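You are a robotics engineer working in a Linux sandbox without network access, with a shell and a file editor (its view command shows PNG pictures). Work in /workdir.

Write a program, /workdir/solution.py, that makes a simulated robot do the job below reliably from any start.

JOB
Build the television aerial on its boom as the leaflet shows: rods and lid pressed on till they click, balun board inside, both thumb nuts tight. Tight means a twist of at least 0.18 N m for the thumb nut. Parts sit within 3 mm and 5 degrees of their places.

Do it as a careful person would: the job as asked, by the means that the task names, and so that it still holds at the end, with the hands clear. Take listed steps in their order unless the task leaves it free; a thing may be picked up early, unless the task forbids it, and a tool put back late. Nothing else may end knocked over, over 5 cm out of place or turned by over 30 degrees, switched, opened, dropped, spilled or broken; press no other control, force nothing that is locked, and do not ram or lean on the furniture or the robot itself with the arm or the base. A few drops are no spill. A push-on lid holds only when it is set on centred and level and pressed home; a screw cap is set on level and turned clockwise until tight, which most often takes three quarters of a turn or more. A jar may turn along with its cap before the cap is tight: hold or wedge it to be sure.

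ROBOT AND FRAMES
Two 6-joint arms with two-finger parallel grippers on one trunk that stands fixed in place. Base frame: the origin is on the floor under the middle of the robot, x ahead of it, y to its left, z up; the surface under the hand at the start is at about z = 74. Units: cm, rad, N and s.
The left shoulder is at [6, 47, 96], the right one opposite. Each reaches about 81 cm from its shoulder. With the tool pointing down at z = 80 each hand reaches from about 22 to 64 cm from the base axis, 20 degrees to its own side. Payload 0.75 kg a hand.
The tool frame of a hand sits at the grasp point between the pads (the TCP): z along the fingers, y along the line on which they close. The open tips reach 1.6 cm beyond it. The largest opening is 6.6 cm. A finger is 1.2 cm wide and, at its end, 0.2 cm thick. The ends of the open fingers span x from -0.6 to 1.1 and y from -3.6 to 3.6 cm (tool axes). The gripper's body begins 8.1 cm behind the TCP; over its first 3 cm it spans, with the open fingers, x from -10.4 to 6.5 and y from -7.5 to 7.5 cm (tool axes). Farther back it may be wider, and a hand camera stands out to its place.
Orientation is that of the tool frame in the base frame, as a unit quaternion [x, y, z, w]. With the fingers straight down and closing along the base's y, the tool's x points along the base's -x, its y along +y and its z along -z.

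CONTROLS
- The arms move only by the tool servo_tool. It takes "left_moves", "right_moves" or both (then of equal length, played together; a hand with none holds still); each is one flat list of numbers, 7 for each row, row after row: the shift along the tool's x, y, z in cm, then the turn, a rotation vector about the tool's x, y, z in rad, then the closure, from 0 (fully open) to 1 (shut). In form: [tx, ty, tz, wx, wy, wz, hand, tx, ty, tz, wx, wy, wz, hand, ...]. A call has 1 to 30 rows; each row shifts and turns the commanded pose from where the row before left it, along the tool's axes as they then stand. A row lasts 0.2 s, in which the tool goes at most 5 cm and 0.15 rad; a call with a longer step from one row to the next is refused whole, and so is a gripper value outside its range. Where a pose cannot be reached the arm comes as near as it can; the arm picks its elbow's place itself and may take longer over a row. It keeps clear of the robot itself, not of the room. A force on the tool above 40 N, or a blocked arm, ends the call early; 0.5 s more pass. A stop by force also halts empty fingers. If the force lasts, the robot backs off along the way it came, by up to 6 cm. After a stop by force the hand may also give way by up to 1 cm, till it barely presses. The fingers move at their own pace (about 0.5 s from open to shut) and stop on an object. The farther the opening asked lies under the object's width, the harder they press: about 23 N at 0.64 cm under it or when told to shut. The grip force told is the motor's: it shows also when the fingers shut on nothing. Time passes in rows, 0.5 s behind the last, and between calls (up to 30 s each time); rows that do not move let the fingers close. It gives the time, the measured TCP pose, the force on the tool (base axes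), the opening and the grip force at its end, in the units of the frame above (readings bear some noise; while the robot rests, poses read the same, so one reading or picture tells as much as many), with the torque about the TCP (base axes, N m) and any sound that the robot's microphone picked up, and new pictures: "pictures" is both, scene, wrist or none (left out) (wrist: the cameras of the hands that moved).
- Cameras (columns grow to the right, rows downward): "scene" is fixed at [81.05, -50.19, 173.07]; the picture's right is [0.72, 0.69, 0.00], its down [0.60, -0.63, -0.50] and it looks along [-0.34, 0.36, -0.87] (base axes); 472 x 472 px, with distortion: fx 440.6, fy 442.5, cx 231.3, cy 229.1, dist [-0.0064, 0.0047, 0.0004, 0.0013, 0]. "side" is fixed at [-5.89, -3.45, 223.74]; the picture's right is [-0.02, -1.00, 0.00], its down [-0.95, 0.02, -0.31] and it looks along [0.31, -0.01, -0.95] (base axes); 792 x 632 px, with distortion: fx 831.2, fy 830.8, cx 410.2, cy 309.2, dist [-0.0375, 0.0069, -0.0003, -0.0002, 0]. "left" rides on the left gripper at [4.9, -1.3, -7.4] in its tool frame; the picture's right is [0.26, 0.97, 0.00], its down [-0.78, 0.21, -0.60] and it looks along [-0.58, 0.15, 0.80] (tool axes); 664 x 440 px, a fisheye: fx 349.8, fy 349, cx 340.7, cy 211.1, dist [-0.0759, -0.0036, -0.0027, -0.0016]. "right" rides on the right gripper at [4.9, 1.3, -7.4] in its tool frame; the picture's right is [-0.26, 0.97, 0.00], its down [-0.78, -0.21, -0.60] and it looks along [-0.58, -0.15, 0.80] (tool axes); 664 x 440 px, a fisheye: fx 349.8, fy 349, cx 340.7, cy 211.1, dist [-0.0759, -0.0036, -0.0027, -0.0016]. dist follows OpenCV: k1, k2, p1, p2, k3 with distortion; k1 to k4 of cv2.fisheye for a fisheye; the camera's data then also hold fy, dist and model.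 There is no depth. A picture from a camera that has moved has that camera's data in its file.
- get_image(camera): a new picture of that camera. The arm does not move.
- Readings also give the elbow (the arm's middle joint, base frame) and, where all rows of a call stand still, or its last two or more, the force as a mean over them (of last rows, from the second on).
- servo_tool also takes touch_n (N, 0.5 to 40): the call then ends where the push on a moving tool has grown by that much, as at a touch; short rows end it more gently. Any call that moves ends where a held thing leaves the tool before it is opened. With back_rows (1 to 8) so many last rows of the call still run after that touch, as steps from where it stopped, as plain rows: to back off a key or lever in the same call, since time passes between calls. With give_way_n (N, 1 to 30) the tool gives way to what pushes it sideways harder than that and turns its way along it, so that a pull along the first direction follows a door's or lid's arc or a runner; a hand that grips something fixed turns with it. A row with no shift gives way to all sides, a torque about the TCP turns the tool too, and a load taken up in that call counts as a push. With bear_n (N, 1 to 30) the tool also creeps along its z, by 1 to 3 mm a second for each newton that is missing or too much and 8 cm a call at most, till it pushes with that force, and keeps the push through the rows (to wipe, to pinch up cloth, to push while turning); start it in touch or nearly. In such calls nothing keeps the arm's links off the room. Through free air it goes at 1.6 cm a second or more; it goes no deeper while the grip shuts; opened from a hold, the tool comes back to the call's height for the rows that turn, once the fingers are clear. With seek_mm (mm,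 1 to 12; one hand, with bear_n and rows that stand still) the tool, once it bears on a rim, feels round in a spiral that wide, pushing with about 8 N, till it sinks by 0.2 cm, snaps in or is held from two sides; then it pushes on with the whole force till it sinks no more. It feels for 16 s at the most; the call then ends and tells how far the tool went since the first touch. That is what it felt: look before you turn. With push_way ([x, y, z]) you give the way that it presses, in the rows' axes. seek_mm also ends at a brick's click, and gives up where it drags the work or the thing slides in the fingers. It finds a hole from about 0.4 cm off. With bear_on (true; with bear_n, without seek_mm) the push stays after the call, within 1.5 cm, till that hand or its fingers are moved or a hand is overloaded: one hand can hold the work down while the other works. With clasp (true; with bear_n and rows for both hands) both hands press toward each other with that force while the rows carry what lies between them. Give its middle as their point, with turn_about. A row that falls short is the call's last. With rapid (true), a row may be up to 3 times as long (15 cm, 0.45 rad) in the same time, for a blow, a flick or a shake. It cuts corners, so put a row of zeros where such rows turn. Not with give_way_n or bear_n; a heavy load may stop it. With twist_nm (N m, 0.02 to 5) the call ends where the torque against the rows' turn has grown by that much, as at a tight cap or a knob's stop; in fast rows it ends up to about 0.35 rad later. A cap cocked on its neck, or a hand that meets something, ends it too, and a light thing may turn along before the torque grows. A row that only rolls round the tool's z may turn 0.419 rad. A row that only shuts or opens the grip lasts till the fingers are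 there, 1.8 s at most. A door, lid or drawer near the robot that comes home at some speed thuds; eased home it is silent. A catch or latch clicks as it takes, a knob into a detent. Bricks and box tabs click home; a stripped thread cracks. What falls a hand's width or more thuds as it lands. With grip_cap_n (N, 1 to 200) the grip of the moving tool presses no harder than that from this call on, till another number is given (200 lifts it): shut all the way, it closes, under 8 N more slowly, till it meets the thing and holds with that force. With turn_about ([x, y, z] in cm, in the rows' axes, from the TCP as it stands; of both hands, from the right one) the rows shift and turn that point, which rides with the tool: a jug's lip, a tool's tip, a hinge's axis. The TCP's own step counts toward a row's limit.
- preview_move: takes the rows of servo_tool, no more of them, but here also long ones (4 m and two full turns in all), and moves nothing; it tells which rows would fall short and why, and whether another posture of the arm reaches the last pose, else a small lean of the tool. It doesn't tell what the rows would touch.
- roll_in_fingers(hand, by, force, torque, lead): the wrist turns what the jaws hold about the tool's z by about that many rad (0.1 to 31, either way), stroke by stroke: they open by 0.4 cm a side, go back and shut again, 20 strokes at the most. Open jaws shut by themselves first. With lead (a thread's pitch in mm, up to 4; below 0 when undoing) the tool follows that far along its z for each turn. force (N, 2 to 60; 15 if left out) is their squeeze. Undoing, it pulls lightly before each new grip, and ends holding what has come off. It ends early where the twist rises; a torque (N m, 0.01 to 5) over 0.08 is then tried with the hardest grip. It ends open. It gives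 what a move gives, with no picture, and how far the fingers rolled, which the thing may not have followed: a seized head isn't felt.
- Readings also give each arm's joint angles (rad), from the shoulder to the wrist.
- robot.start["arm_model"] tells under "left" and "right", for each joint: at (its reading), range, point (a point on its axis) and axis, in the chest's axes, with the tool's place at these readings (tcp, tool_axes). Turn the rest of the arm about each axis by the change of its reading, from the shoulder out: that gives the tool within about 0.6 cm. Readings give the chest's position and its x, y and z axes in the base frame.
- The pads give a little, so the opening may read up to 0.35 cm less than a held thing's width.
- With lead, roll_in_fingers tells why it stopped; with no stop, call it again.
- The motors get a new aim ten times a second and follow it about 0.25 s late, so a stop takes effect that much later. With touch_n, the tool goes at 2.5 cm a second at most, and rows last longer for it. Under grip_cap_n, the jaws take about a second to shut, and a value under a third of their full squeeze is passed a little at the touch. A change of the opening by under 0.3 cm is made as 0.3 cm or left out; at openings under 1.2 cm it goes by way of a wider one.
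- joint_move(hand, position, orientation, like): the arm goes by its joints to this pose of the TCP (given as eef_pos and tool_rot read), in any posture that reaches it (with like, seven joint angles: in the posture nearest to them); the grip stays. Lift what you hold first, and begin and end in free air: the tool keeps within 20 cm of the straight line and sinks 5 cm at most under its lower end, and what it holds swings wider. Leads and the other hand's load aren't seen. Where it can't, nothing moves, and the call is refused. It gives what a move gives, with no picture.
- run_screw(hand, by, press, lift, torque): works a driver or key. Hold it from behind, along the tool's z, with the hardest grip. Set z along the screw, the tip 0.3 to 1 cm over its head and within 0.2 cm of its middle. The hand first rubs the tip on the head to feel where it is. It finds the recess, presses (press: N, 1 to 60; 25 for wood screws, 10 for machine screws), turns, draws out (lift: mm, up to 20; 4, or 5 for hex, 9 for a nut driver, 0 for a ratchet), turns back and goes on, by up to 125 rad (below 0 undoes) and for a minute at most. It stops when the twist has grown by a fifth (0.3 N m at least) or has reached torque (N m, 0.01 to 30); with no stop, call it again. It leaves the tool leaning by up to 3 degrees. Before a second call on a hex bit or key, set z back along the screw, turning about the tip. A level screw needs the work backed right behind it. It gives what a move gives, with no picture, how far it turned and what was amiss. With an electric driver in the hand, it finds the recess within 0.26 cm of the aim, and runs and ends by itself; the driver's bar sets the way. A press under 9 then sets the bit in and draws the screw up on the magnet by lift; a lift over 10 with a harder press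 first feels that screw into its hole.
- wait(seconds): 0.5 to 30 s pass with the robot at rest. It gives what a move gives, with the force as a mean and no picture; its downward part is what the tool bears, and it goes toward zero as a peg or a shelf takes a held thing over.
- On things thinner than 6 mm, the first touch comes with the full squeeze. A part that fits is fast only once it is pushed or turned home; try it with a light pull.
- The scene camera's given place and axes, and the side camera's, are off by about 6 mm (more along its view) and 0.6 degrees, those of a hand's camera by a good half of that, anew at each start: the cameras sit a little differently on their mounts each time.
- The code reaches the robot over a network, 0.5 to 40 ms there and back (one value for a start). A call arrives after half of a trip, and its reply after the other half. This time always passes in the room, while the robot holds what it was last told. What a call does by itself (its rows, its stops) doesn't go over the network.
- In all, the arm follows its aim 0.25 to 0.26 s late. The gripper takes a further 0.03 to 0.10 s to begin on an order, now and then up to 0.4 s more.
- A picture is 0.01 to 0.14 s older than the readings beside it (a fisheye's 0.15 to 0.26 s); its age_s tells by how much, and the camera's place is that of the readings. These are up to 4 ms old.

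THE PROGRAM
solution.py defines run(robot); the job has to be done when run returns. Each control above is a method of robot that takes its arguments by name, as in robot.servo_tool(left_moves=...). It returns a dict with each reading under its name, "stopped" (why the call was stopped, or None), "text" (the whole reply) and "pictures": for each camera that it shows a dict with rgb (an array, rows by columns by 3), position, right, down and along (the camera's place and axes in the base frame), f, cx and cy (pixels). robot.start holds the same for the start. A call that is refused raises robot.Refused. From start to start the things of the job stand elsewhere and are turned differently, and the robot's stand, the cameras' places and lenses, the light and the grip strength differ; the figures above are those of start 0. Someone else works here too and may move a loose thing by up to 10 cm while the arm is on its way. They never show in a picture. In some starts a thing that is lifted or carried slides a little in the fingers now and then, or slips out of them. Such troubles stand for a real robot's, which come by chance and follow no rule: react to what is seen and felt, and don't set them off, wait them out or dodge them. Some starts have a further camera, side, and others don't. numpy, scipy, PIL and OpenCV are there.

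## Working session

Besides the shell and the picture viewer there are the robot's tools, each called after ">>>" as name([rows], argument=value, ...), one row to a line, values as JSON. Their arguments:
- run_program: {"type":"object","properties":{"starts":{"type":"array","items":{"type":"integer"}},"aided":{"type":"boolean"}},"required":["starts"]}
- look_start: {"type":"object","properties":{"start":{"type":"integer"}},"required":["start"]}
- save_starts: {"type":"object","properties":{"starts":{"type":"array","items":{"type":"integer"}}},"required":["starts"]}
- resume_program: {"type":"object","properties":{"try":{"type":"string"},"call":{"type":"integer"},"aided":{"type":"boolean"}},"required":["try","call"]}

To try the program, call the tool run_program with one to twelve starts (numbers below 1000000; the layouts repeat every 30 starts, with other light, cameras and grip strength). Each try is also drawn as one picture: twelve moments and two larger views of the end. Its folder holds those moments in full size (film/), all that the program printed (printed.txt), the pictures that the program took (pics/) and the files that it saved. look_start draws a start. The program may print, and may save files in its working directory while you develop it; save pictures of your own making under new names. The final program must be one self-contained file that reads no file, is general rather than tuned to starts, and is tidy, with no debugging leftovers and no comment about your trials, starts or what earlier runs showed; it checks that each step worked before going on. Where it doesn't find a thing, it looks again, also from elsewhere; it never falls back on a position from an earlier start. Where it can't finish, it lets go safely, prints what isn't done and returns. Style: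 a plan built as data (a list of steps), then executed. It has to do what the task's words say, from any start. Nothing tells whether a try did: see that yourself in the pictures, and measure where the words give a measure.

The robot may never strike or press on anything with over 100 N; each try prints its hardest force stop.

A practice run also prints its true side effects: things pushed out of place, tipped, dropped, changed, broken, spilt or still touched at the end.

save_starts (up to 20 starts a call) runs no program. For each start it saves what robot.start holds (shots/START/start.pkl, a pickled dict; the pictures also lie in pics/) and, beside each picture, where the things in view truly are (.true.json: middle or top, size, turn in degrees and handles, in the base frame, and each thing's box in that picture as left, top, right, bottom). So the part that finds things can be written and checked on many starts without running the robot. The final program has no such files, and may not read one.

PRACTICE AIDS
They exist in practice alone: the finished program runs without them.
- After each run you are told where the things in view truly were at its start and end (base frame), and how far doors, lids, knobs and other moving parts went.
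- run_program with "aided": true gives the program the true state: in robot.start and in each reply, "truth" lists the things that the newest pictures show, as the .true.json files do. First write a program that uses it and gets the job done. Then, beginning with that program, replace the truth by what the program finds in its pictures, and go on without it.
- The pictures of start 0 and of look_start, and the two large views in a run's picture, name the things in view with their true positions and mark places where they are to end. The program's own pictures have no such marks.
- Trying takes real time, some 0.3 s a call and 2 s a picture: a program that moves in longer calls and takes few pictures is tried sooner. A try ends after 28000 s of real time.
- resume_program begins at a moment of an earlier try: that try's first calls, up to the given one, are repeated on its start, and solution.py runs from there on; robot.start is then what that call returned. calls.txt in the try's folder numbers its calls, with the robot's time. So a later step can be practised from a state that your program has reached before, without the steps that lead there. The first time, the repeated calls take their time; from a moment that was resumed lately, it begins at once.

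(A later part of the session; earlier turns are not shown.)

```bash
cd /workdir && wc -l src/* dev/* && ls
```

```text
     111 src/a_geom.py
     124 src/b_shape.py
     180 src/c_things.py
     138 src/d_view.py
     121 src/e_fit.py
     231 src/f_arm.py
     273 src/g_plan.py
     127 src/h_spot.py
     165 src/i_bench.py
     370 src/j_work.py
      22 src/k_run.py
      33 dev/base0.py
      77 dev/base1.py
      18 dev/board0.py
       9 dev/body.py
      13 dev/cams0.pkl
      13 dev/col0.py
      58 dev/collect.py
      94 dev/det.py
      23 dev/det2.py
      70 dev/dim.pkl
      34 dev/dims.py
       1 dev/dr.sh
      32 dev/dry.py
      24 dev/exp1.py
      11 dev/exp2.py
      14 dev/exp3.py
      18 dev/exp4.py
      23 dev/exp5.py
      15 dev/fing.pkl
      57 dev/fing.py
      90 dev/harness.py
      11 dev/kin0.py
      56 dev/lib.py
       4 dev/m1.py
       9 dev/m2.py
       2 dev/main.py
      44 dev/models0.py
      42 dev/plantest.py
      17 dev/pre.py
       4 dev/pt.sh
      34 dev/reg.py
      10 dev/reg0.pkl
      32 dev/reg2.py
       8 dev/reg3.pkl
       7 dev/reg6.pkl
      12 dev/reg7.pkl
       8 dev/see.py
      20 dev/stub.py
       8 dev/sub.py
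      27 dev/tour.py
      12 dev/tr.py
      30 dev/vis0.py
      23 dev/why.py
      34 dev/world0.py
    3043 total
crops.py
dev
mk.py
mont.py
pics
runs
shots
solution.py
src
start0
survey.py
survey.txt
survey2.py
```

```bash
cd /workdir && cat src/a_geom.py src/b_shape.py src/c_things.py
```

```text
import functools
import itertools
from collections import Counter, namedtuple

import cv2
import numpy as np
from scipy.sparse import csr_matrix
from scipy.sparse.csgraph import dijkstra
from scipy.spatial import ConvexHull
from scipy.spatial.transform import Rotation

# ------------------------------------------------------------------ geometry
# Units are cm, rad and N. A pose is a 4 x 4 matrix; most helpers also take stacks of them.

X, Y, Z = np.eye(3)
DEG = np.pi / 180


def unit(v):
    v = np.asarray(v, float)
    return v / np.maximum(np.linalg.norm(v, axis=-1, keepdims=True), 1e-12)


def norm(v):
    return np.linalg.norm(v, axis=-1)


def ramp(x, a, b):
    """Goes from 0 at a to 1 at b."""
    return np.clip((x - a) / (b - a), 0, 1)


def rot(w):
    w = np.asarray(w, float)
    return Rotation.from_rotvec(w.reshape(-1, 3)).as_matrix().reshape(w.shape + (3,))


def rotvec(R):
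    return Rotation.from_matrix(R.reshape(-1, 3, 3)).as_rotvec().reshape(R.shape[:-1])


def pose(p=(0, 0, 0), R=np.eye(3)):
    T = np.zeros(np.broadcast_shapes(np.shape(p)[:-1], np.shape(R)[:-2]) + (4, 4))
    T[..., :3, 3], T[..., :3, :3], T[..., 3, 3] = p, R, 1
    return T


def turn(axis, angle):
    return pose(R=rot(np.multiply.outer(angle, axis)))


def frame(p, y, z):
    """The pose at p with this z axis, and its y axis as near to y as can be."""
    z = unit(z)
    x = unit(np.cross(y, z))
    return pose(p, np.column_stack([x, np.cross(z, x), z]))


def inv(T):
    back = np.swapaxes(T[..., :3, :3], -1, -2)
    return pose(-(back @ T[..., :3, 3:])[..., 0], back)


def carry(T, points):
    """The points, given in the frame T, in the frame that T is given in."""
    points = np.asarray(points, float)
    moved = np.atleast_2d(points) @ np.swapaxes(T[..., :3, :3], -1, -2) + T[..., None, :3, 3]
    return moved[..., 0, :] if points.ndim == 1 else moved


def shifted(T, d):
    return pose(T[..., :3, 3] + d, T[..., :3, :3])


def raised(T, height):
    return shifted(T, np.multiply.outer(height, Z))


def exp6(d):
    return pose(d[..., :3], rot(d[..., 3:]))


def log6(T):
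    return np.concatenate([T[..., :3, 3], rotvec(T[..., :3, :3])], axis=-1)


def gap(A, B):
    """Distance and angle between two poses."""
    d = log6(inv(A) @ B)
    return norm(d[..., :3]), norm(d[..., 3:])


def blend(A, B, t):
    return A @ exp6(np.multiply.outer(t, log6(inv(A) @ B)))


def angle(a, b):
    return np.arccos(np.clip((unit(a) * unit(b)).sum(-1), -1, 1))


def adjoint(T):
    """Takes a small motion in T's frame to the frame that T is given in."""
    A = np.zeros((6, 6))
    A[:3, :3] = A[3:, 3:] = T[:3, :3]
    A[:3, 3:] = np.cross(T[:3, 3], T[:3, :3].T).T
    return A


def spread(cm, degrees):
    """A pose's covariance, from its doubt along and about its own axes."""
    return np.diag(np.r_[np.ones(3) * cm, np.ones(3) * degrees * DEG] ** 2)

# -------------------------------------------------------------------- shapes

COLOURS = ['blue', 'unblue', 'orange', 'red', 'yellow', 'green', 'metal', 'black', 'grey', 'hole', 'tin', 'glare', 'cream']
Piece = namedtuple('Piece', 'corners colour step hole')


def solid(corners, colour, step=0.25, hole=False):
    return Piece(np.array(corners, float), colour, step, hole)


def box(x, y, z, colour, step=0.25):
    """Each side is a pair of limits, or a length centred on zero."""
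    sides = [s if np.ndim(s) else (-s / 2, s / 2) for s in (x, y, z)]
    return solid(list(itertools.product(*sides)), colour, step)


def cylinder(a, b, radius, colour, step=0.4, sides=16, hole=False):
    axis = unit(np.subtract(b, a))
    T = frame(a, X if abs(axis[0]) < 0.9 else Y, axis)
    t = np.arange(sides) * 2 * np.pi / sides
    ring = radius * (np.outer(np.cos(t), T[:3, 0]) + np.outer(np.sin(t), T[:3, 1]))
    return solid(np.vstack([ring + a, ring + b]), colour, step, hole)


def bore(centre, radius, out=Z):
    """The mouth of a round hole, drawn as a dark disc on its face."""
    return cylinder(np.add(centre, -0.05 * out), np.add(centre, 0.01 * out), radius, 'hole', hole=True)


class Solid:
    """A union of convex pieces."""

    def __init__(self, pieces):
        self.pieces, self.hulls = pieces, [ConvexHull(piece.corners) for piece in pieces]
        planes = [h.equations[np.unique(h.equations.round(3) + 0.0, axis=0, return_index=True)[1]] for h in self.hulls]
        self.planes, self.first = np.vstack(planes), np.cumsum([0] + [len(p) for p in planes[:-1]])
        self.corners = np.vstack([p.corners for p in pieces])
        self.low, self.high = self.corners.min(0), self.corners.max(0)
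        self.centre = (self.low + self.high) / 2
        self.radius = norm(self.corners - self.centre).max()

    def wires(self):
        """The corners, and points along the edges between them."""
        ends = np.vstack([p.corners[np.roll(h.simplices, k, 1)[:, :2]] for p, h in zip(self.pieces, self.hulls) for k in range(3)])
        points = np.vstack([self.corners, np.linspace(ends[:, 0], ends[:, 1], 9).reshape(-1, 3)])
        return points[np.unique((points / 1.2).round(), axis=0, return_index=True)[1]]

    def depths(self, points):
        """How far each point lies outside each piece (negative inside)."""
        return np.maximum.reduceat(points @ self.planes[:, :3].T + self.planes[:, 3], self.first, axis=1)

    def clearance(self, points, most=1.5):
        near = points[(np.abs(points - self.centre) < self.high - self.centre + most).all(1)]
        return self.depths(near).min(initial=most)

    def hides(self, eye, points, grow=0.0):
        """Which of the lines from the eye to the points pass through the solid."""
        start = self.planes[:, :3] @ eye + self.planes[:, 3] - grow
        slope = (points - eye) @ self.planes[:, :3].T
        slope[np.abs(slope) < 1e-9] = 1e-9
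        t = -start / slope
        enter = np.maximum.reduceat(np.where(slope < 0, t, 0.0), self.first, axis=1)
        leave = np.minimum.reduceat(np.where(slope > 0, t, 1.0), self.first, axis=1)
        return (np.maximum(enter, 0) < np.minimum(leave, 1)).any(1)


class Shape(Solid):
    """A solid with coloured points sampled on its edges and faces."""

    def __init__(self, pieces):
        super().__init__(pieces)
        edges, faces = [], []
        for k, (hull, piece) in enumerate(zip(self.hulls, pieces)):
            edges += self.edge_samples(hull, piece, k)
            faces += self.face_samples(hull, piece, k)
        self.colours = np.array([COLOURS.index(p.colour) for p in pieces])
        edges, faces = np.array(edges), np.array(faces)
        p, n1, n2, own = edges[:, :3], edges[:, 6:9], edges[:, 9:12], edges[:, 12].astype(int)
        disc = np.array([piece.hole for piece in pieces])[own]
        seam = (self.depths(p + 0.04 * n1 - 0.02 * n2).min(1) < 0) | (self.depths(p + 0.04 * n2 - 0.02 * n1).min(1) < 0)
        edges = edges[np.where(disc, self.depths(p).min(1) > -0.01, ~seam)]
        faces = faces[self.depths(faces[:, :3] + 0.03 * faces[:, 3:6]).min(1) > 0]
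        self.edge, self.tangent, self.side1, self.side2 = np.split(edges[:, :12], 4, axis=1)
        self.edge_colour = self.colours[edges[:, 12].astype(int)]
        self.spacing = edges[:, 13]
        self.sharp = (self.side1 * self.side2).sum(1) < 0.5
        self.face, self.normal = faces[:, :3], faces[:, 3:6]
        self.face_colour, self.area = self.colours[faces[:, 6].astype(int)], faces[:, 7]
        points = np.vstack([self.corners, self.edge, self.face])
        self.cloud = points[np.unique((points / 0.4).round(), axis=0, return_index=True)[1]]

    @staticmethod
    def edge_samples(hull, piece, k):
        rows = []
        for f, (corners, neighbours) in enumerate(zip(hull.simplices, hull.neighbors)):
            for i, g in enumerate(neighbours):
                n1, n2 = hull.equations[[f, g], :3]
                if g > f and n1 @ n2 < 0.9999:
                    a, b = piece.corners[np.delete(corners, i)]
                    n = max(1, round(norm(b - a) / piece.step))
                    rows += [np.r_[a + (b - a) * (j + 0.5) / n, unit(b - a), n1, n2, k, norm(b - a) / n]
                             for j in range(n)]
        return rows

    @staticmethod
    def face_samples(hull, piece, k):
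        a, b, c = piece.corners[hull.simplices].transpose(1, 0, 2)
        area = np.cumsum(np.linalg.norm(np.cross(b - a, c - a), axis=1) / 2)
        i = np.arange(max(2, int(area[-1] / (1.5 * piece.step) ** 2))) + 0.5
        t = np.searchsorted(area, i / len(i) * area[-1])
        u, v = np.sqrt(i * 0.7549 % 1)[:, None], (i * 0.5698 % 1)[:, None]
        p = a[t] + u * (b[t] - a[t]) + u * v * (c[t] - b[t])
        return list(np.column_stack([p, hull.equations[t, :3], np.tile([k, area[-1] / len(t)], (len(t), 1))]))

    def outline(self, eye):
        """The edge points in sight from the eye, and which of them lie on a piece's rim."""
        look = eye - self.edge
        f1, f2 = (look * self.side1).sum(1) > 0, (look * self.side2).sum(1) > 0
        index = np.flatnonzero((f1 != f2) | (f1 & f2 & self.sharp))
        index = index[~self.hides(eye, self.edge[index] + 0.03 * unit(look[index]), -0.004)]
        return index, (f1 != f2)[index]



# -------------------------------------------------------------------- things
# Each part is drawn as it stands on the boom: x along the boom, z up, its lowest point at z = 0.

BOARD_TOP, BOARD_SIZE, BOARD_THICK = 74.8, np.array([90.0, 34.0]), 0.8
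BOOM_TOP = 8.7
HOLES = -25.55 + 4.6 * np.arange(8)
STUDS = (17.0, 25.7)
OPENING = 6.6


def sides(a, b):
    """The limits from a to b, and their mirror image."""
    return [(a, b), (-b, -a)]


def board_shape():
    return Shape([box(*BOARD_SIZE, (-BOARD_THICK, 0), 'blue', 1.5)])


def border_shape():
    """Bands on either side of the board's edge, by which it is first found in a picture."""
    (x, y), z = BOARD_SIZE / 2, (-0.1, 0)
    return Shape([strip for a, b, colour in ((-2.5, 0, 'blue'), (0, 2.5, 'unblue')) for strip in
                  [box(2 * x, s, z, colour, 1.2) for s in sides(y + a, y + b)]
                  + [box(s, 2 * y - 5, z, colour, 1.2) for s in sides(x + a, x + b)]])


def boom_shape():
    tube = (BOOM_TOP - 1.5, BOOM_TOP)
    return Shape([box(54.55, 1.5, tube, 'metal', 0.6), box((-20, 17), 8, (0, 0.95), 'grey', 0.9)]
                 + [box(x, 1.5, tube, 'black', 0.4) for x in sides(27.275, 27.6)]
                 + [box((x - 1, x + 1), 1.45, (0.95, tube[0]), 'black', 0.6) for x in (-13.9, 9.9)]
                 + [bore((x, 0, BOOM_TOP), 0.26) for x in HOLES]
                 + [cylinder((x, 0, BOOM_TOP), (x, 0, 10.5), 0.25, 'metal', 0.25) for x in STUDS])


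def rod_shape(length, colour):
    leg = (1.3, 0), (1.3, 1.4), (0.8, 1.4), (0.8, 0.2), (1.0, 0)
    return Shape([box(1.8, 2.6, (1.4, 3.1), colour), cylinder((0, -length / 2, 2.25), (0, length / 2, 2.25), 0.3, 'metal'),
                  cylinder(0.9 * Z, 1.4 * Z, 0.22, colour, sides=8)]
                 + [solid([(x, s * y, z) for x in (-0.9, 0.9) for y, z in leg], colour) for s in (-1, 1)])


def nut_shape():
    return Shape([cylinder((0, 0, 1.6), (0, 0, 3.4), 1.28, 'red', 0.3, 24),
                  cylinder((0, 0, 0), (0, 0, 1.6), 0.9, 'red', 0.3, 20), bore((0, 0, 0), 0.28, -Z)])


def balun_shape():
    return Shape([box(3.5, 4.3, (0, 0.18), 'green'), box(2.0, 2.6, (0.18, 2.2), 'tin')])


def lid_shape():
    return Shape([box(5.0, 5.8, (0, 2.6), 'yellow')])


def dipole_shape():
    floor, ledge, top = 1.7, 2.07, 2.8
    pieces = [box(5.0, 5.8, (1.3, floor), 'grey'), box((2.5, 5.7), 2.6, (1.3, 1.76), 'grey'), bore((4.5, 0, 1.76), 0.33)]
    pieces += [box((-2.5, 5.7), y, (0, 1.3), 'grey') for y in sides(0.8, 1.3)]
    for (x, y), z in (((2.5, 2.9), (floor, ledge)), ((2.165, 2.565), (ledge, top))):
        pieces += [box(s, 2 * y, z, 'grey') for s in sides(1.87, x)] + [box(3.74, s, z, 'grey') for s in sides(2.285, y)]
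    for s in (-1, 1):
        bend = [(1.43 * np.cos(t), s * (9.6 + 1.43 * np.sin(t)), 1.67) for t in np.linspace(0, np.pi, 6)]
        loop = [(1.43, s * 2.9, 1.67)] + bend + [(-1.43, s * 2.9, 1.67)]
        pieces += [cylinder(a, b, 0.28, 'metal', 0.5, 12) for a, b in zip(loop, loop[1:])]
    return Shape(pieces)


def reflector_shape():
    return Shape([box(1.7, 2.5, (5.3, 10.9), 'black', 0.3), box((0.85, 5.2), 2.5, (5.3, 5.9), 'black', 0.3),
                  bore((4.3, 0, 5.9), 0.33)]
                 + [box(3.0, y, (0, 5.3), 'black', 0.3) for y in sides(0.85, 1.25)]
                 + [cylinder((0, s * 1.25, z), (0, s * 12, z), 0.3, 'metal', 0.6)
                    for s in (-1, 1) for z in (0.9, 3.0, 7.0, 9.7)])


def finger_blades(width):
    tip = [(x, y, 1.6) for x in (-0.14, 0.86) for y in (0.015, 0.17)]
    root = [(x, y, -4.0) for x, y in ((-2.05, 0.52), (1.92, 0.6), (1.98, 2.58), (-2.05, 2.0))]
    return [solid((np.array(tip + root) + width / 2 * Y) * [1, s, 1], 'grey', 0.3) for s in (-1, 1)]


def finger_roots(width):
    side = (-2.1, -3.8), (1.95, -3.75), (2.5, -4.3), (2.85, -5.0), (2.85, -5.8), (2.2, -6.6), (2.0, -8.2), (-2.9, -8.2), (-2.9, -6)
    corners = np.array([(x, y + width / 2, z) for x, z in side for y in (0.55, 2.95)])
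    return [solid(corners * [1, s, 1], 'grey', 1.0) for s in (-1, 1)]


@functools.cache
def hand_solid(width):
    """The fingers, the rail, the bracket on one side of it, the camera on the other, and the wrist."""
    bracket = (-9.8, -9.3), (-12.1, -12.5), (-8.1, -14.7), (-3.5, -14), (-3.5, -9.3)
    camera = (6.5, 1.3, -8.1), (5.6, 2.6, -7.1), (2, 2.6, -7.1), (2, 2.8, -10.8), (6.5, 2.8, -10.8)
    return Solid(finger_blades(width) + finger_roots(width)
                 + [box((-2.7, 2.4), 15.2, (-10.6, -7.8), 'grey'), cylinder(-9 * Z, -23 * Z, 4.4, 'grey', sides=8),
                    solid([(x, y, z) for x, z in bracket for y in (-2.5, 2.5)], 'grey'),
                    solid([(x, s * y, z) for x, y, z in camera for s in (-1, 1)], 'grey')])


# A pinch: the point between the fingers, their closing line, the width there, how far the tips reach past the point,
# a penalty, the most lean at which the part may be fitted from this hold (None: only carried), and the tips' middle.
# A grasp: the tool's pose in the part's frame; where the fingers come askew, they turn the part by skew as they shut.
FINGERTIP, MAKESHIFT = np.array([0.36, 0, 1.6]), 3
Pinch = namedtuple('Pinch', 'point line width past penalty lean tip', defaults=[None, FINGERTIP])
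Grasp = namedtuple('Grasp', 'T width opening penalty lean skew', defaults=[0])


class Kind:
    """A sort of part: its shape, how often it looks the same in a turn, the heights over its seat at which it may catch
    on the way down, how it can lie and how it can be held."""

    def __init__(self, name, shape, folds, gates, downs, pinches):
        self.name, self.shape, self.folds, self.gates, self.pinches = name, shape, folds, gates, pinches
        self.rests = [self.resting(unit(down)) for down in downs]

    def resting(self, down):
        T = turn(unit(np.cross(down, -Z) + 1e-9 * Y), angle(down, -Z))
        x, y, _ = carry(T, self.shape.area @ self.shape.face / self.shape.area.sum())
        return shifted(T, [-x, -y, -carry(T, self.shape.corners)[:, 2].min()])

    def attitudes(self, rest, step):
        """The rest at all headings that look different, so many degrees apart."""
        return turn(Z, np.arange(0, 360 / (self.folds if abs(rest[2, 2]) > 0.99 else 1), step) * DEG) @ rest

    def cores(self):
        """For each rest, points just under the faces that show from above, and their colours."""
        shape, cores = self.shape, []
        for T in self.rests:
            up = T[2, :3]
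            shown = ~shape.hides(shape.centre + 200 * up, shape.face + 0.1 * shape.normal)
            area = np.cumsum(shape.area * np.maximum(shape.normal @ up + 0.4, 0) * shown)
            i = np.searchsorted(area, (np.arange(60) + 0.5) / 60 * area[-1])
            cores.append((shape.face[i] - 0.1 * shape.normal[i], shape.face_colour[i]))
        return cores

    def grasps(self):
        """The tool's poses in the part's frame, from all round each pinch, that leave the rest of the part free."""
        found = {}
        for point, line, width, past, penalty, lean, tip in self.pinches:
            opening = min(OPENING, round(width + (1.4 if width > 1 else 0.9), 1))
            base = frame(point, line, Z if abs(line[1]) > 0.9 else Y)
            for T in base @ turn(Y, np.arange(0, 360, 10) * DEG):
                for T in T @ turn(Z, [0, np.pi]) @ pose(past * Z - tip):
                    points = carry(inv(T), self.shape.cloud)
                    proud = points[np.abs(points[:, 1]) > width / 2 + 0.05]
                    if min(hand_solid(opening).clearance(points), hand_solid(width).clearance(proud)) > 0.19:
                        for twin in turn(Z, np.arange(self.folds) * 2 * np.pi / self.folds) @ T:
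                            found.setdefault(tuple(twin.round(3).ravel()), Grasp(twin, width, opening, penalty, lean))
        return list(found.values())


def rod_kind(name, length, colour):
    return Kind(name, rod_shape(length, colour), 2, [1.4], [-Z, X, Z],
                [Pinch((0, 0, 2.25), X, 1.8, 0.5, 0, 42), Pinch((0, 0, 1.1), Y, 2.6, 0.35, 0),
                 Pinch((0, 0, 1.1), Y, 2.6, 0.15, 1), Pinch((0.55, 0, 1.1), Y, 2.6, 0.3, 1)]
                + [Pinch((0, y, 2.25), rot(roll * DEG * Y) @ X, 0.6, 0.4, y + abs(np.sin(2 * roll * DEG)))
                   for y in (3.0, 5.0) for roll in range(0, 180, 15)])


SHORT_ROD, LONG_ROD = rod_kind('short rod', 12.5, 'orange'), rod_kind('long rod', 14.8, 'black')
NUT = Kind('thumb nut', nut_shape(), 12, [1.34], [-Z, X, Z],
           [Pinch((0, 0, 2.5), Y, 2.56, 0.7, 0, 1, 1.6 * Z), Pinch((0, 0, 2.5), Y, 2.56, 0.45, 0.2),
            Pinch((0, 0, 2.5), Y, 2.56, 0.25, 2.5)])
LID = Kind('lid', lid_shape(), 2, [0.73], [-Z], [Pinch((0, 0, 1.7), Y, 5.8, 0.6, 1, 22), Pinch((0, 0, 1.7), X, 5.0, 0.6, 0)])
BALUN = Kind('balun board', balun_shape(), 2, [1.1], [-Z, Z, (2.02, 0, 0.75), (0, 2.02, 0.85)],
             [Pinch((0, 0, 1.55), X, 2.0, 0.4, 0, 22), Pinch((0, 0, 1.55), Y, 2.6, 0.4, 0, 22),
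              Pinch((0, 0, 0.1), X, 3.5, 0.5, 2), Pinch((0, 0, 0.1), Y, 4.3, 0.5, 2)])
DIPOLE = Kind('dipole', dipole_shape(), 1, [1.8], [-Z],
              [Pinch((4.2, 0, 1.1), Y, 2.6, 0.5, 0, 32), Pinch((0, 2.35, 1.7), X, 5.0, 0.3, 1.5),
               Pinch((0, -2.35, 1.7), X, 5.0, 0.3, 1.5)])
REFLECTOR = Kind('reflector', reflector_shape(), 1, [5.3, 1.8], [-Z, (-5.6, 0, 0.65)],
                 [Pinch((0, 0, 9.9), X, 1.7, 0.7, 0, 22), Pinch((0, 0, 8.35), Y, 2.5, 0.3, 2)])
KINDS = [REFLECTOR, DIPOLE, LID, BALUN, NUT, SHORT_ROD, LONG_ROD]
BOARD, BORDER, BOOM = board_shape(), border_shape(), boom_shape()
ROBOT_BODY = Solid([box((-40, 17.5), 160, (60, 83.3), 'grey')] + [box((-8, 20), y, (83, 89), 'grey') for y in sides(37, 57)])
```

```bash
cd /workdir && cat src/d_view.py src/e_fit.py src/h_spot.py
```

```text
# ------------------------------------------------------------------ pictures


def sample(image, uv):
    """The image's values at these (fractional) pixels."""
    flat = np.asarray(uv, np.float32).reshape(-1, 2)
    padded = np.zeros((-(-max(len(flat), 1) // 256) * 256, 2), np.float32)
    padded[:len(flat)] = flat
    values = cv2.remap(image, padded.reshape(-1, 256, 2), None, cv2.INTER_LINEAR, borderMode=cv2.BORDER_REPLICATE)
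    return values.reshape(len(padded), -1)[:len(flat)].reshape(np.shape(uv)[:-1] + image.shape[2:])


def camera_pose(picture):
    return frame(picture['position'], picture['down'], picture['along'])


def colour_maps(rgb):
    """How well each pixel suits each of the colours, from 0 to 1."""
    hsv = cv2.cvtColor(cv2.GaussianBlur(rgb, (0, 0), 0.7).astype(np.float32) / 255, cv2.COLOR_RGB2HSV)
    h, s, v = hsv.transpose(2, 0, 1)

    def hue(middle, full, none):
        return ramp(np.abs((h - middle + 180) % 360 - 180), none, full)

    blue = hue(213, 15, 30) * ramp(s, 0.13, 0.26)
    table = hue(40, 12, 22) * ramp(s, 0.06, 0.14) * ramp(s, 0.55, 0.45)
    plain = ramp(s, 0.32, 0.2) * (1 - np.maximum(blue, table))
    white = ramp(v, 0.72, 0.85) * ramp(s, 0.32, 0.2) * (1 - blue) * (1 - table * ramp(v, 0.97, 0.9))
    maps = dict(blue=blue, unblue=1 - blue,
                orange=hue(20, 9, 14) * ramp(s + 0.2 * ramp(v, 0.9, 1), 0.35, 0.5),
                red=hue(0, 7, 12) * ramp(s + 0.15 * ramp(v, 0.7, 0.95), 0.35, 0.55),
                yellow=hue(54, 12, 20) * ramp(s + 0.2 * ramp(h, 48, 56) * ramp(v, 0.8, 0.9), 0.4, 0.52),
                green=hue(145, 25, 45) * ramp(s, 0.1, 0.25),
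                metal=np.maximum(plain * ramp(v, 0.1, 0.25), white),
                black=ramp(v, 0.5, 0.3) * np.maximum(ramp(s, 0.4, 0.25), ramp(v, 0.12, 0.06)),
                grey=np.maximum(plain, white),
                hole=ramp(v, 0.8, 0.5), tin=np.maximum(np.maximum(plain, white), 0.5 - 0.3 * blue), glare=white,
                cream=hue(32, 14, 22) * ramp(s, 0.1, 0.18) * ramp(v, 0.7, 0.85))
    return np.array([maps[name] for name in COLOURS])


class View:
    """A picture with its lens, its camera's pose, its usable pixels and how well each pixel suits each colour."""

    def __init__(self, picture):
        self.camera = camera_pose(picture)
        self.focal = np.array([picture['f'], picture.get('fy', picture['f'])], float)
        self.centre = np.array([picture['cx'], picture['cy']], float)
        self.dist = np.array(picture.get('dist', np.zeros(5)), float)
        self.fisheye = picture.get('model') == 'fisheye'
        self.rgb = np.asarray(picture['rgb'])
        tone = cv2.GaussianBlur(np.log(self.rgb.astype(np.float32) + 25), (0, 0), 0.6)
        self.tone = 2.0 * tone - 1.2 * tone.mean(2, keepdims=True)
        self.suits = colour_maps(self.rgb).astype(np.float16)
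        self.clear = np.zeros(self.rgb.shape[:2], bool)
        self.clear[4:-4, 4:-4] = True
        if self.fisheye:
            v, u = np.indices(self.clear.shape)
            self.clear &= np.hypot(u - self.centre[0], v - self.centre[1]) < 0.92 * self.focal[0]

    def pixels(self, p):
        """Where points given in the camera's frame fall."""
        k, r = self.dist, np.hypot(p[..., 0], p[..., 1]) + 1e-9
        if self.fisheye:
            t = np.minimum(np.arctan2(r, p[..., 2]), 1.4)
            bent = t * (1 + np.polyval(np.r_[k[::-1], 0], t * t))
        else:
            t = np.minimum(r / np.maximum(p[..., 2], 1e-3), 1.5)
            bent = t * (1 + k[0] * t ** 2 + k[1] * t ** 4)
        return p[..., :2] * (bent / r)[..., None] * self.focal + self.centre

    def pixel_jacobian(self, p):
        here = self.pixels(p)
        return np.stack([(self.pixels(p + 1e-3 * axis) - here) / 1e-3 for axis in np.eye(3)], axis=-1)

    def rays(self, uv):
        K = np.array([[self.focal[0], 0, self.centre[0]], [0, self.focal[1], self.centre[1]], [0, 0, 1]])
        undistort = cv2.fisheye.undistortPoints if self.fisheye else cv2.undistortPoints
        flat = undistort(np.asarray(uv, float).reshape(-1, 1, 2), K, self.dist)[:, 0]
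        return unit(np.column_stack([flat, np.ones(len(flat))]))

    def index(self, uv):
        h, w = self.clear.shape
        return np.clip(uv[..., 1] + 0.5, 0, h - 1).astype(int), np.clip(uv[..., 0] + 0.5, 0, w - 1).astype(int)

    def usable(self, uv):
        return self.clear[self.index(uv)]

    def silhouette(self, pieces, T, margin=0):
        """The pixels that the pieces, at T in the camera's frame, cover."""
        mask = np.zeros(self.clear.shape, np.uint8)
        for piece in pieces:
            a, b = piece.corners[np.array(np.triu_indices(len(piece.corners), 1))]
            steps = int(np.clip(norm(a - b).max() / 1.5, 1, 30)) if len(piece.corners) < 20 else 0
            p = carry(T, np.linspace(a, b, steps + 1).reshape(-1, 3) if steps else piece.corners)
            p = p[p[:, 2] > 0.25 * norm(p)]
            if len(p) > 2:
                cv2.fillConvexPoly(mask, cv2.convexHull(self.pixels(p).round().astype(np.int32)), 1)
        return cv2.dilate(mask, np.ones((2 * margin + 1,) * 2, np.uint8)) > 0

    def covered(self, things, margin=0):
        """The pixels that the things (shape, pose) cover."""
        return np.any([self.silhouette(shape.pieces, inv(self.camera) @ T, margin) for shape, T in things], axis=0)

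    def discount(self, board):
        """Washed-out and plain colours tell much on the blue board, but nothing where the table has them too."""
        (h, w), T = self.clear.shape, inv(board) @ self.camera
        rays = self.rays(np.stack(np.meshgrid(np.arange(0, w, 4), np.arange(0, h, 4)), -1)) @ T[:3, :3].T
        hit = T[:2, 3] - rays[:, :2] * T[2, 3] / np.minimum(rays[:, 2:], -1e-3)
        off = cv2.resize((np.abs(hit) > BOARD_SIZE / 2).any(1).reshape(-(-h // 4), -1).astype(np.uint8), (w, h)) > 0
        for name, wide in (('metal', 3.2), ('black', 3.2), ('grey', 3.2), ('green', 5.5)):
            suits, kernel = self.suits[COLOURS.index(name)], np.ones((int(wide * self.focal[0] / T[2, 3]) | 1,) * 2, np.uint8)
            suits -= suits * off * cv2.morphologyEx(cv2.blur(suits.astype(np.float32), (5, 5)), cv2.MORPH_OPEN, kernel) / 2
        for colour, washed in (map(COLOURS.index, pair) for pair in (('yellow', 'glare'), ('orange', 'cream'))):
            self.suits[colour] = np.maximum(self.suits[colour], self.suits[washed] * np.where(off, 0.5, 0.9))

    def edges_across(self, uv, normal, reach, colour, rim, most=4):
        """The likeliest edges on a short line across each point: their offsets and strengths."""
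        steps = np.arange(-reach - 3, reach + 4)
        line = uv[:, None] + steps[:, None] * normal[:, None]
        side = 1.5 * (normal[:, ::-1] * [1, -1])[:, None]
        left, middle, right = (sample(self.tone, line + s * side) for s in (-1, 0, 1))
        tone = (left + middle + right) / 3
        across = np.linalg.norm(tone[:, 2:] - tone[:, :-2], axis=2)
        slant = np.linalg.norm(left - right, axis=2)[:, 1:-1]
        a, b, c = across[:, 1:-3], across[:, 2:-2], across[:, 3:-1]
        strength = ramp(b, 0.03, 0.25) ** 0.7 * ramp(slant[:, 2:-2] / (b + 1e-6), 1.2, 0.5) * ((b > a) & (b >= c))
        offset = steps[3:-3] + np.clip(0.5 * (a - c) / np.minimum(a - 2 * b + c, -1e-6), -0.5, 0.5)
        rows, columns = self.index(line)
        suits = self.suits[colour[:, None], rows, columns]
        inside, outside = suits[:, 1:-5], suits[:, 5:-1]
        vivid = np.isin(colour, [COLOURS.index(name) for name in ('orange', 'red', 'green')])[:, None]
        strength *= (0.15 + 0.85 * inside) * np.where(rim[:, None], 1 - (0.5 + 0.25 * vivid) * outside, 0.5)
        strength *= self.clear[rows, columns][:, 3:-3]
        best = np.argsort(-strength, axis=1)[:, :most]
        return np.take_along_axis(offset, best, 1), np.take_along_axis(strength, best, 1)


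# ------------------------------------------------- fitting shapes to pictures

ROUNDING = 0.03  # how far a real, rounded edge may lie from its model


class Belief:
    """A pose that pictures may correct, unless it comes without a covariance."""

    def __init__(self, T, covariance=None):
        self.T, self.prior, self.covariance = T, T, covariance
        self.info = None if covariance is None else np.linalg.inv(covariance)


Sight = namedtuple('Sight', 'view camera shape body')


def relative(sight):
    return inv(sight.camera.T) @ sight.body.T


def colour_score(sight, most=250):
    """How many pixels that the shape would fill have its colours, less those that have not."""
    shape, view, T = sight.shape, sight.view, relative(sight)
    every = -(-len(shape.face) // most)
    p = carry(T, shape.face[::every])
    facing = np.maximum(-(p * (shape.normal[::every] @ np.swapaxes(T[..., :3, :3], -1, -2))).sum(-1), 0)
    pixels = every * shape.area[::every] * facing / norm(p) ** 3 * view.focal[0] ** 2
    rows, columns = view.index(view.pixels(p))
    gain = 2 * view.suits[shape.face_colour[::every], rows, columns].astype(np.float32) - 1
    return (pixels * gain * view.clear[rows, columns]).sum(-1)


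def search(sights, belief, scales=(1, 0.6, 0.35, 0.2), count=250, most=250, worth=30, seed=0):
    """Moves the belief, within its doubt, to where the shapes' colours suit the pictures best."""
    root, random = np.linalg.cholesky(belief.covariance), np.random.default_rng(seed)
    best = np.linalg.solve(root, log6(inv(belief.prior) @ belief.T))
    for scale in scales:
        trials = np.vstack([best, best + scale * random.normal(size=(count, 6))])
        belief.T = belief.prior @ exp6(trials @ root.T)
        score = sum(colour_score(sight, most) for sight in sights) - 0.5 * worth * (trials ** 2).sum(1)
        best = trials[score.argmax()]
    belief.T = belief.prior @ exp6(root @ best)
    return score.max()


def in_sight(sight, points, others):
    """Which points (camera frame) are in the picture and behind neither fingers nor other things."""
    clear = sight.view.usable(sight.view.pixels(points))
    for other in others:
        if other.view is sight.view and other is not sight and clear.any():
            back = inv(relative(other))
            eye, p = back[:3, 3], carry(back, points)
            along = p - eye
            t = np.clip((along @ (other.shape.centre - eye)) / (along * along).sum(1), 0, 1)
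            near = clear & (np.linalg.norm(eye + t[:, None] * along - other.shape.centre, axis=1) < other.shape.radius)
            if near.any():
                clear[near] = ~other.shape.hides(eye, p[near] - 0.15 * unit(along[near]), 0.03)
    return clear


def edge_points(sight, others):
    """The shape's visible edge points: camera frame place, pixel, outward normal in the picture."""
    shape, view, T = sight.shape, sight.view, relative(sight)
    index, rim = shape.outline(inv(T)[:3, 3])
    p = carry(T, shape.edge[index])
    keep = in_sight(sight, p, others)
    index, rim, p = index[keep], rim[keep], p[keep]
    uv, J = view.pixels(p), view.pixel_jacobian(p)
    along = np.einsum('nij,nj->ni', J, shape.tangent[index] @ T[:3, :3].T)
    out = np.einsum('nij,nj->ni', J, (shape.side1[index] + shape.side2[index]) @ T[:3, :3].T)
    normal = unit(along[:, ::-1] * [1, -1])
    normal *= np.where((normal * out).sum(1) < 0, -1, 1)[:, None]
    weight = np.clip(np.linalg.norm(along, axis=1) * shape.spacing[index] / 6, 0, 1.5)
    return index, rim, p, uv, normal, np.einsum('ni,nij->nj', normal, J), weight


def fit(sights, reaches=(8, 4, 3), covers=(), faith=0.25):
    """Moves the beliefs till the shapes' edges lie on edges of the pictures.

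    Gives each sight's share of supported edge points and their number, and leaves on each belief the
    covariance that remains."""
    free = []
    for belief in [b for s in sights for b in (s.camera, s.body)]:
        if belief.info is not None and not any(belief is b for b in free):
            free.append(belief)
    slot = {id(b): slice(6 * k, 6 * k + 6) for k, b in enumerate(free)}
    size, everything = 6 * len(free), list(sights) + list(covers)
    for reach in reaches:
        points = []
        for k, sight in enumerate(sights):
            index, rim, p, uv, normal, slope, weight = edge_points(sight, everything)
            J = np.zeros((len(p), size))
            if id(sight.camera) in slot:
                J[:, slot[id(sight.camera)]] = -np.hstack([slope, np.cross(p, slope)])
            if id(sight.body) in slot:
                local = slope @ relative(sight)[:3, :3]
                J[:, slot[id(sight.body)]] = np.hstack([local, np.cross(sight.shape.edge[index], local)])
            offset, strength = sight.view.edges_across(uv, normal, reach, sight.shape.edge_colour[index], rim)
            points.append((J, offset, strength, weight, np.full(len(p), k), ROUNDING * sight.view.focal[0] / norm(p)))
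        J, offset, strength, weight, owner, slop = map(np.concatenate, zip(*points))
        prior, pull = np.zeros((size, size)), np.zeros(size)
        for b in free:
            prior[slot[id(b)], slot[id(b)]] = b.info
            pull[slot[id(b)]] = b.info @ log6(inv(b.T) @ b.prior)
        step = np.zeros(size)
        for sigma in np.hypot(np.geomspace(0.6 * reach, max(0.65, 0.15 * reach), 8)[:, None], slop):
            share = strength * np.exp(-0.5 * ((offset - (J @ step)[:, None]) / sigma[:, None]) ** 2)
            share /= share.sum(1, keepdims=True) + 0.08
            trust = weight * faith / np.maximum(sigma, 1.0) ** 2
            H = J.T @ (J * (trust * share.sum(1))[:, None]) + prior
            step = np.linalg.solve(H, J.T @ (trust * (share * offset).sum(1)) + pull)
        for b in free:
            b.T = b.T @ exp6(step[slot[id(b)]])
    covariance = np.linalg.inv(H)
    for b in free:
        b.covariance = covariance[slot[id(b)], slot[id(b)]]
    hit = (strength * (np.abs(offset - (J @ step)[:, None]) < 1 + slop[:, None])).max(1) > 0.15
    total = np.bincount(owner, weight, len(sights))
    return np.bincount(owner, weight * hit, len(sights)) / np.maximum(total, 1e-6), total



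# -------------------------------------------------------------- finding things

CELL = 0.4
WORK_AREA = np.array([[-56.0, -23], [56, 26]])
Find = namedtuple('Find', 'T support edges fill')


def merit(find):
    return find.support + find.fill


def convincing(find):
    return find.support > 0.42 and find.fill > 0.5 and merit(find) > 1.1 and find.edges > 15


def find_board(view):
    """The board's pose from a fixed camera, as a blue rectangle with table around it, and how well it fits."""
    gain = (2 * view.suits[COLOURS.index('blue')].astype(np.float32) - 1) * view.clear
    u, v = np.meshgrid(np.arange(-85, 85, 0.5), np.arange(-50, 50, 0.5))
    inner, outer = (tuple(int(n) for n in size / 0.5 + 1) for size in (BOARD_SIZE, BOARD_SIZE + 8))
    best = None, -np.inf
    for yaw in np.arange(-120, -59, 1.5) * DEG:
        plane = shifted(turn(Z, yaw), [48, 0, BOARD_TOP])
        points = carry(inv(view.camera) @ plane, np.column_stack([u.ravel(), v.ravel(), 0 * u.ravel()]))
        flat = sample(gain, view.pixels(points)).reshape(u.shape)
        score = 2 * cv2.boxFilter(flat, -1, inner, normalize=False) - cv2.boxFilter(flat, -1, outer, normalize=False)
        at = np.unravel_index(score.argmax(), score.shape)
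        if score[at] / np.prod(outer) > best[1]:
            best = plane @ pose([u[at], v[at], 0]), score[at] / np.prod(outer)
    return best


def covers(view, things):
    return [Sight(view, Belief(view.camera), shape, Belief(T)) for shape, T in things]


def colour_fit(sight, others):
    """For the shape's face points that are in sight, how well the picture suits their colours."""
    T, shape = relative(sight), sight.shape
    p = carry(T, shape.face)
    facing = (p * (shape.normal @ T[:3, :3].T)).sum(1) < 0
    seen = facing & in_sight(sight, p, others)
    rows, columns = sight.view.index(sight.view.pixels(p[seen]))
    return sight.view.suits[shape.face_colour[seen], rows, columns].astype(float), seen.sum() / facing.sum()


def refine(kind, T, views, board, known, level=True):
    """Fits a part that lies about at T to the nearest of the views."""
    level = level and np.ptp(ground(carry(inv(board) @ T, kind.shape.corners))) == 0
    A = adjoint(inv(T) @ pose(carry(T, kind.shape.centre)))
    body = Belief(T, A @ (spread([0.4, 0.4, 0.12], [1, 1, 5]) if level else spread(0.4, [8, 8, 5])) @ A.T)
    views = [v for v in views if v.usable(v.pixels(carry(inv(v.camera) @ T, kind.shape.face[::7]))).mean() > 0.25]
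    views = sorted(views, key=lambda v: norm(v.camera[:3, 3] - T[:3, 3]))[:4]
    if not views:
        return Find(T, 0, 0, 0)
    sights = [Sight(v, Belief(v.camera), kind.shape, body) for v in views]
    others = [cover for v in views for cover in covers(v, known)]
    scale = views[0].focal[0] / norm(views[0].camera[:3, 3] - T[:3, 3])
    if not level or scale > 18:
        search(sights, body, count=60, most=100, worth=0.3 * scale ** 2)
    support, edges = fit(sights, (10, 6, 4, 3) if scale > 18 else (6, 4, 3), others)
    suits = np.concatenate([colour_fit(sight, others)[0] for sight in sights])
    return Find(body.T, support @ edges / max(edges.sum(), 1e-6), edges.sum(), suits.sum() / (len(suits) + 1))


class Scan:
    """Tries a part at every place of a patch of the work area, by its colours in the views."""

    def __init__(self, views, board, patch):
        self.views, self.board, self.pixels = views, board, {}
        x, y = np.meshgrid(*(np.arange(a, b, CELL) for a, b in patch.T), indexing='ij')
        self.grid = np.stack([x, y, ground(np.stack([x, y], -1))], -1)

    def layer(self, colour, level, masks):
        """How well the places at this height suit the colour, from -1 to 1; near views count more."""
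        if level not in self.pixels:
            seen = [carry(inv(v.camera) @ self.board, self.grid.reshape(-1, 3) + level * CELL * Z) for v in self.views]
            self.pixels[level] = [(np.ravel_multi_index(v.index(v.pixels(p)), v.clear.shape).astype(np.int32),
                                   np.minimum(35 / norm(p), 2).astype(np.float32)) for v, p in zip(self.views, seen)]
        gain, total = 0, 0.25
        for view, mask, (index, near) in zip(self.views, masks, self.pixels[level]):
            weight = near * mask.take(index)
            gain, total = gain + weight * (2 * view.suits[colour].take(index).astype(np.float32) - 1), total + weight
        return (gain / total).reshape(self.grid.shape[:2])

    def candidates(self, kind, known, places, each):
        """For each of the likeliest places, the likeliest poses there."""
        masks = [v.clear & ~v.covered(known, 1) for v in self.views]
        pad, (n, m) = int(2 * kind.shape.radius / CELL), self.grid.shape[:2]
        layer = functools.cache(lambda colour, level: np.pad(self.layer(colour, level, masks), pad))
        scores, poses = [], []
        for rest, (core, colours) in zip(kind.rests, kind.cores):
            for T in kind.attitudes(rest, 7.5 if kind.shape.radius > 5 else 15):
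                cells = np.round(carry(T, core) / CELL).astype(int) + [pad, pad, 0]
                scores.append(sum(layer(c, k)[i:i + n, j:j + m] for (i, j, k), c in zip(cells.tolist(), colours)) / len(core))
                poses.append(T)
        scores, poses = np.array(scores), np.array(poses)
        best = scores.max(0)
        for _ in range(places):
            at = np.unravel_index(best.argmax(), best.shape)
            least, near = max(best[at] - 0.3, -0.1), norm(self.grid[..., :2] - self.grid[at][:2]) < 2.8
            if best[at] < least:
                return
            best[near], local, group = -1, scores[:, near], []
            top = local.max(1)
            while len(group) < each and top.max() >= least:
                k = top.argmax()
                group.append(self.board @ shifted(poses[k], self.grid[near][local[k].argmax()]))
                top[gap(poses, poses[k])[1] < 25 * DEG] = -1
            yield group

    def parts(self, kind, number, known, spare=3):
        """Up to so many parts of this kind that the views show beyond doubt, besides the known things; and unsure finds."""
        finds = [max((refine(kind, T, self.views, self.board, known) for T in group), key=merit)
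                 for group in self.candidates(kind, known, number + spare, 8)]
        sure, unsure = [], []
        for find in sorted(finds, key=merit, reverse=True):
            if not any(overlap(kind.shape, find.T, *thing) for thing in known + [(kind.shape, t.T) for t in sure]):
                (sure if convincing(find) else unsure).append(find)
        return sure[:number], [find for find in unsure if merit(find) > 0.8]


def overlap(shape, T, other, P):
    """Whether a fair share of one shape lies inside the other."""
    return (other.depths(carry(inv(P) @ T, shape.face)).min(1) < 0.15).mean() > 0.2
```

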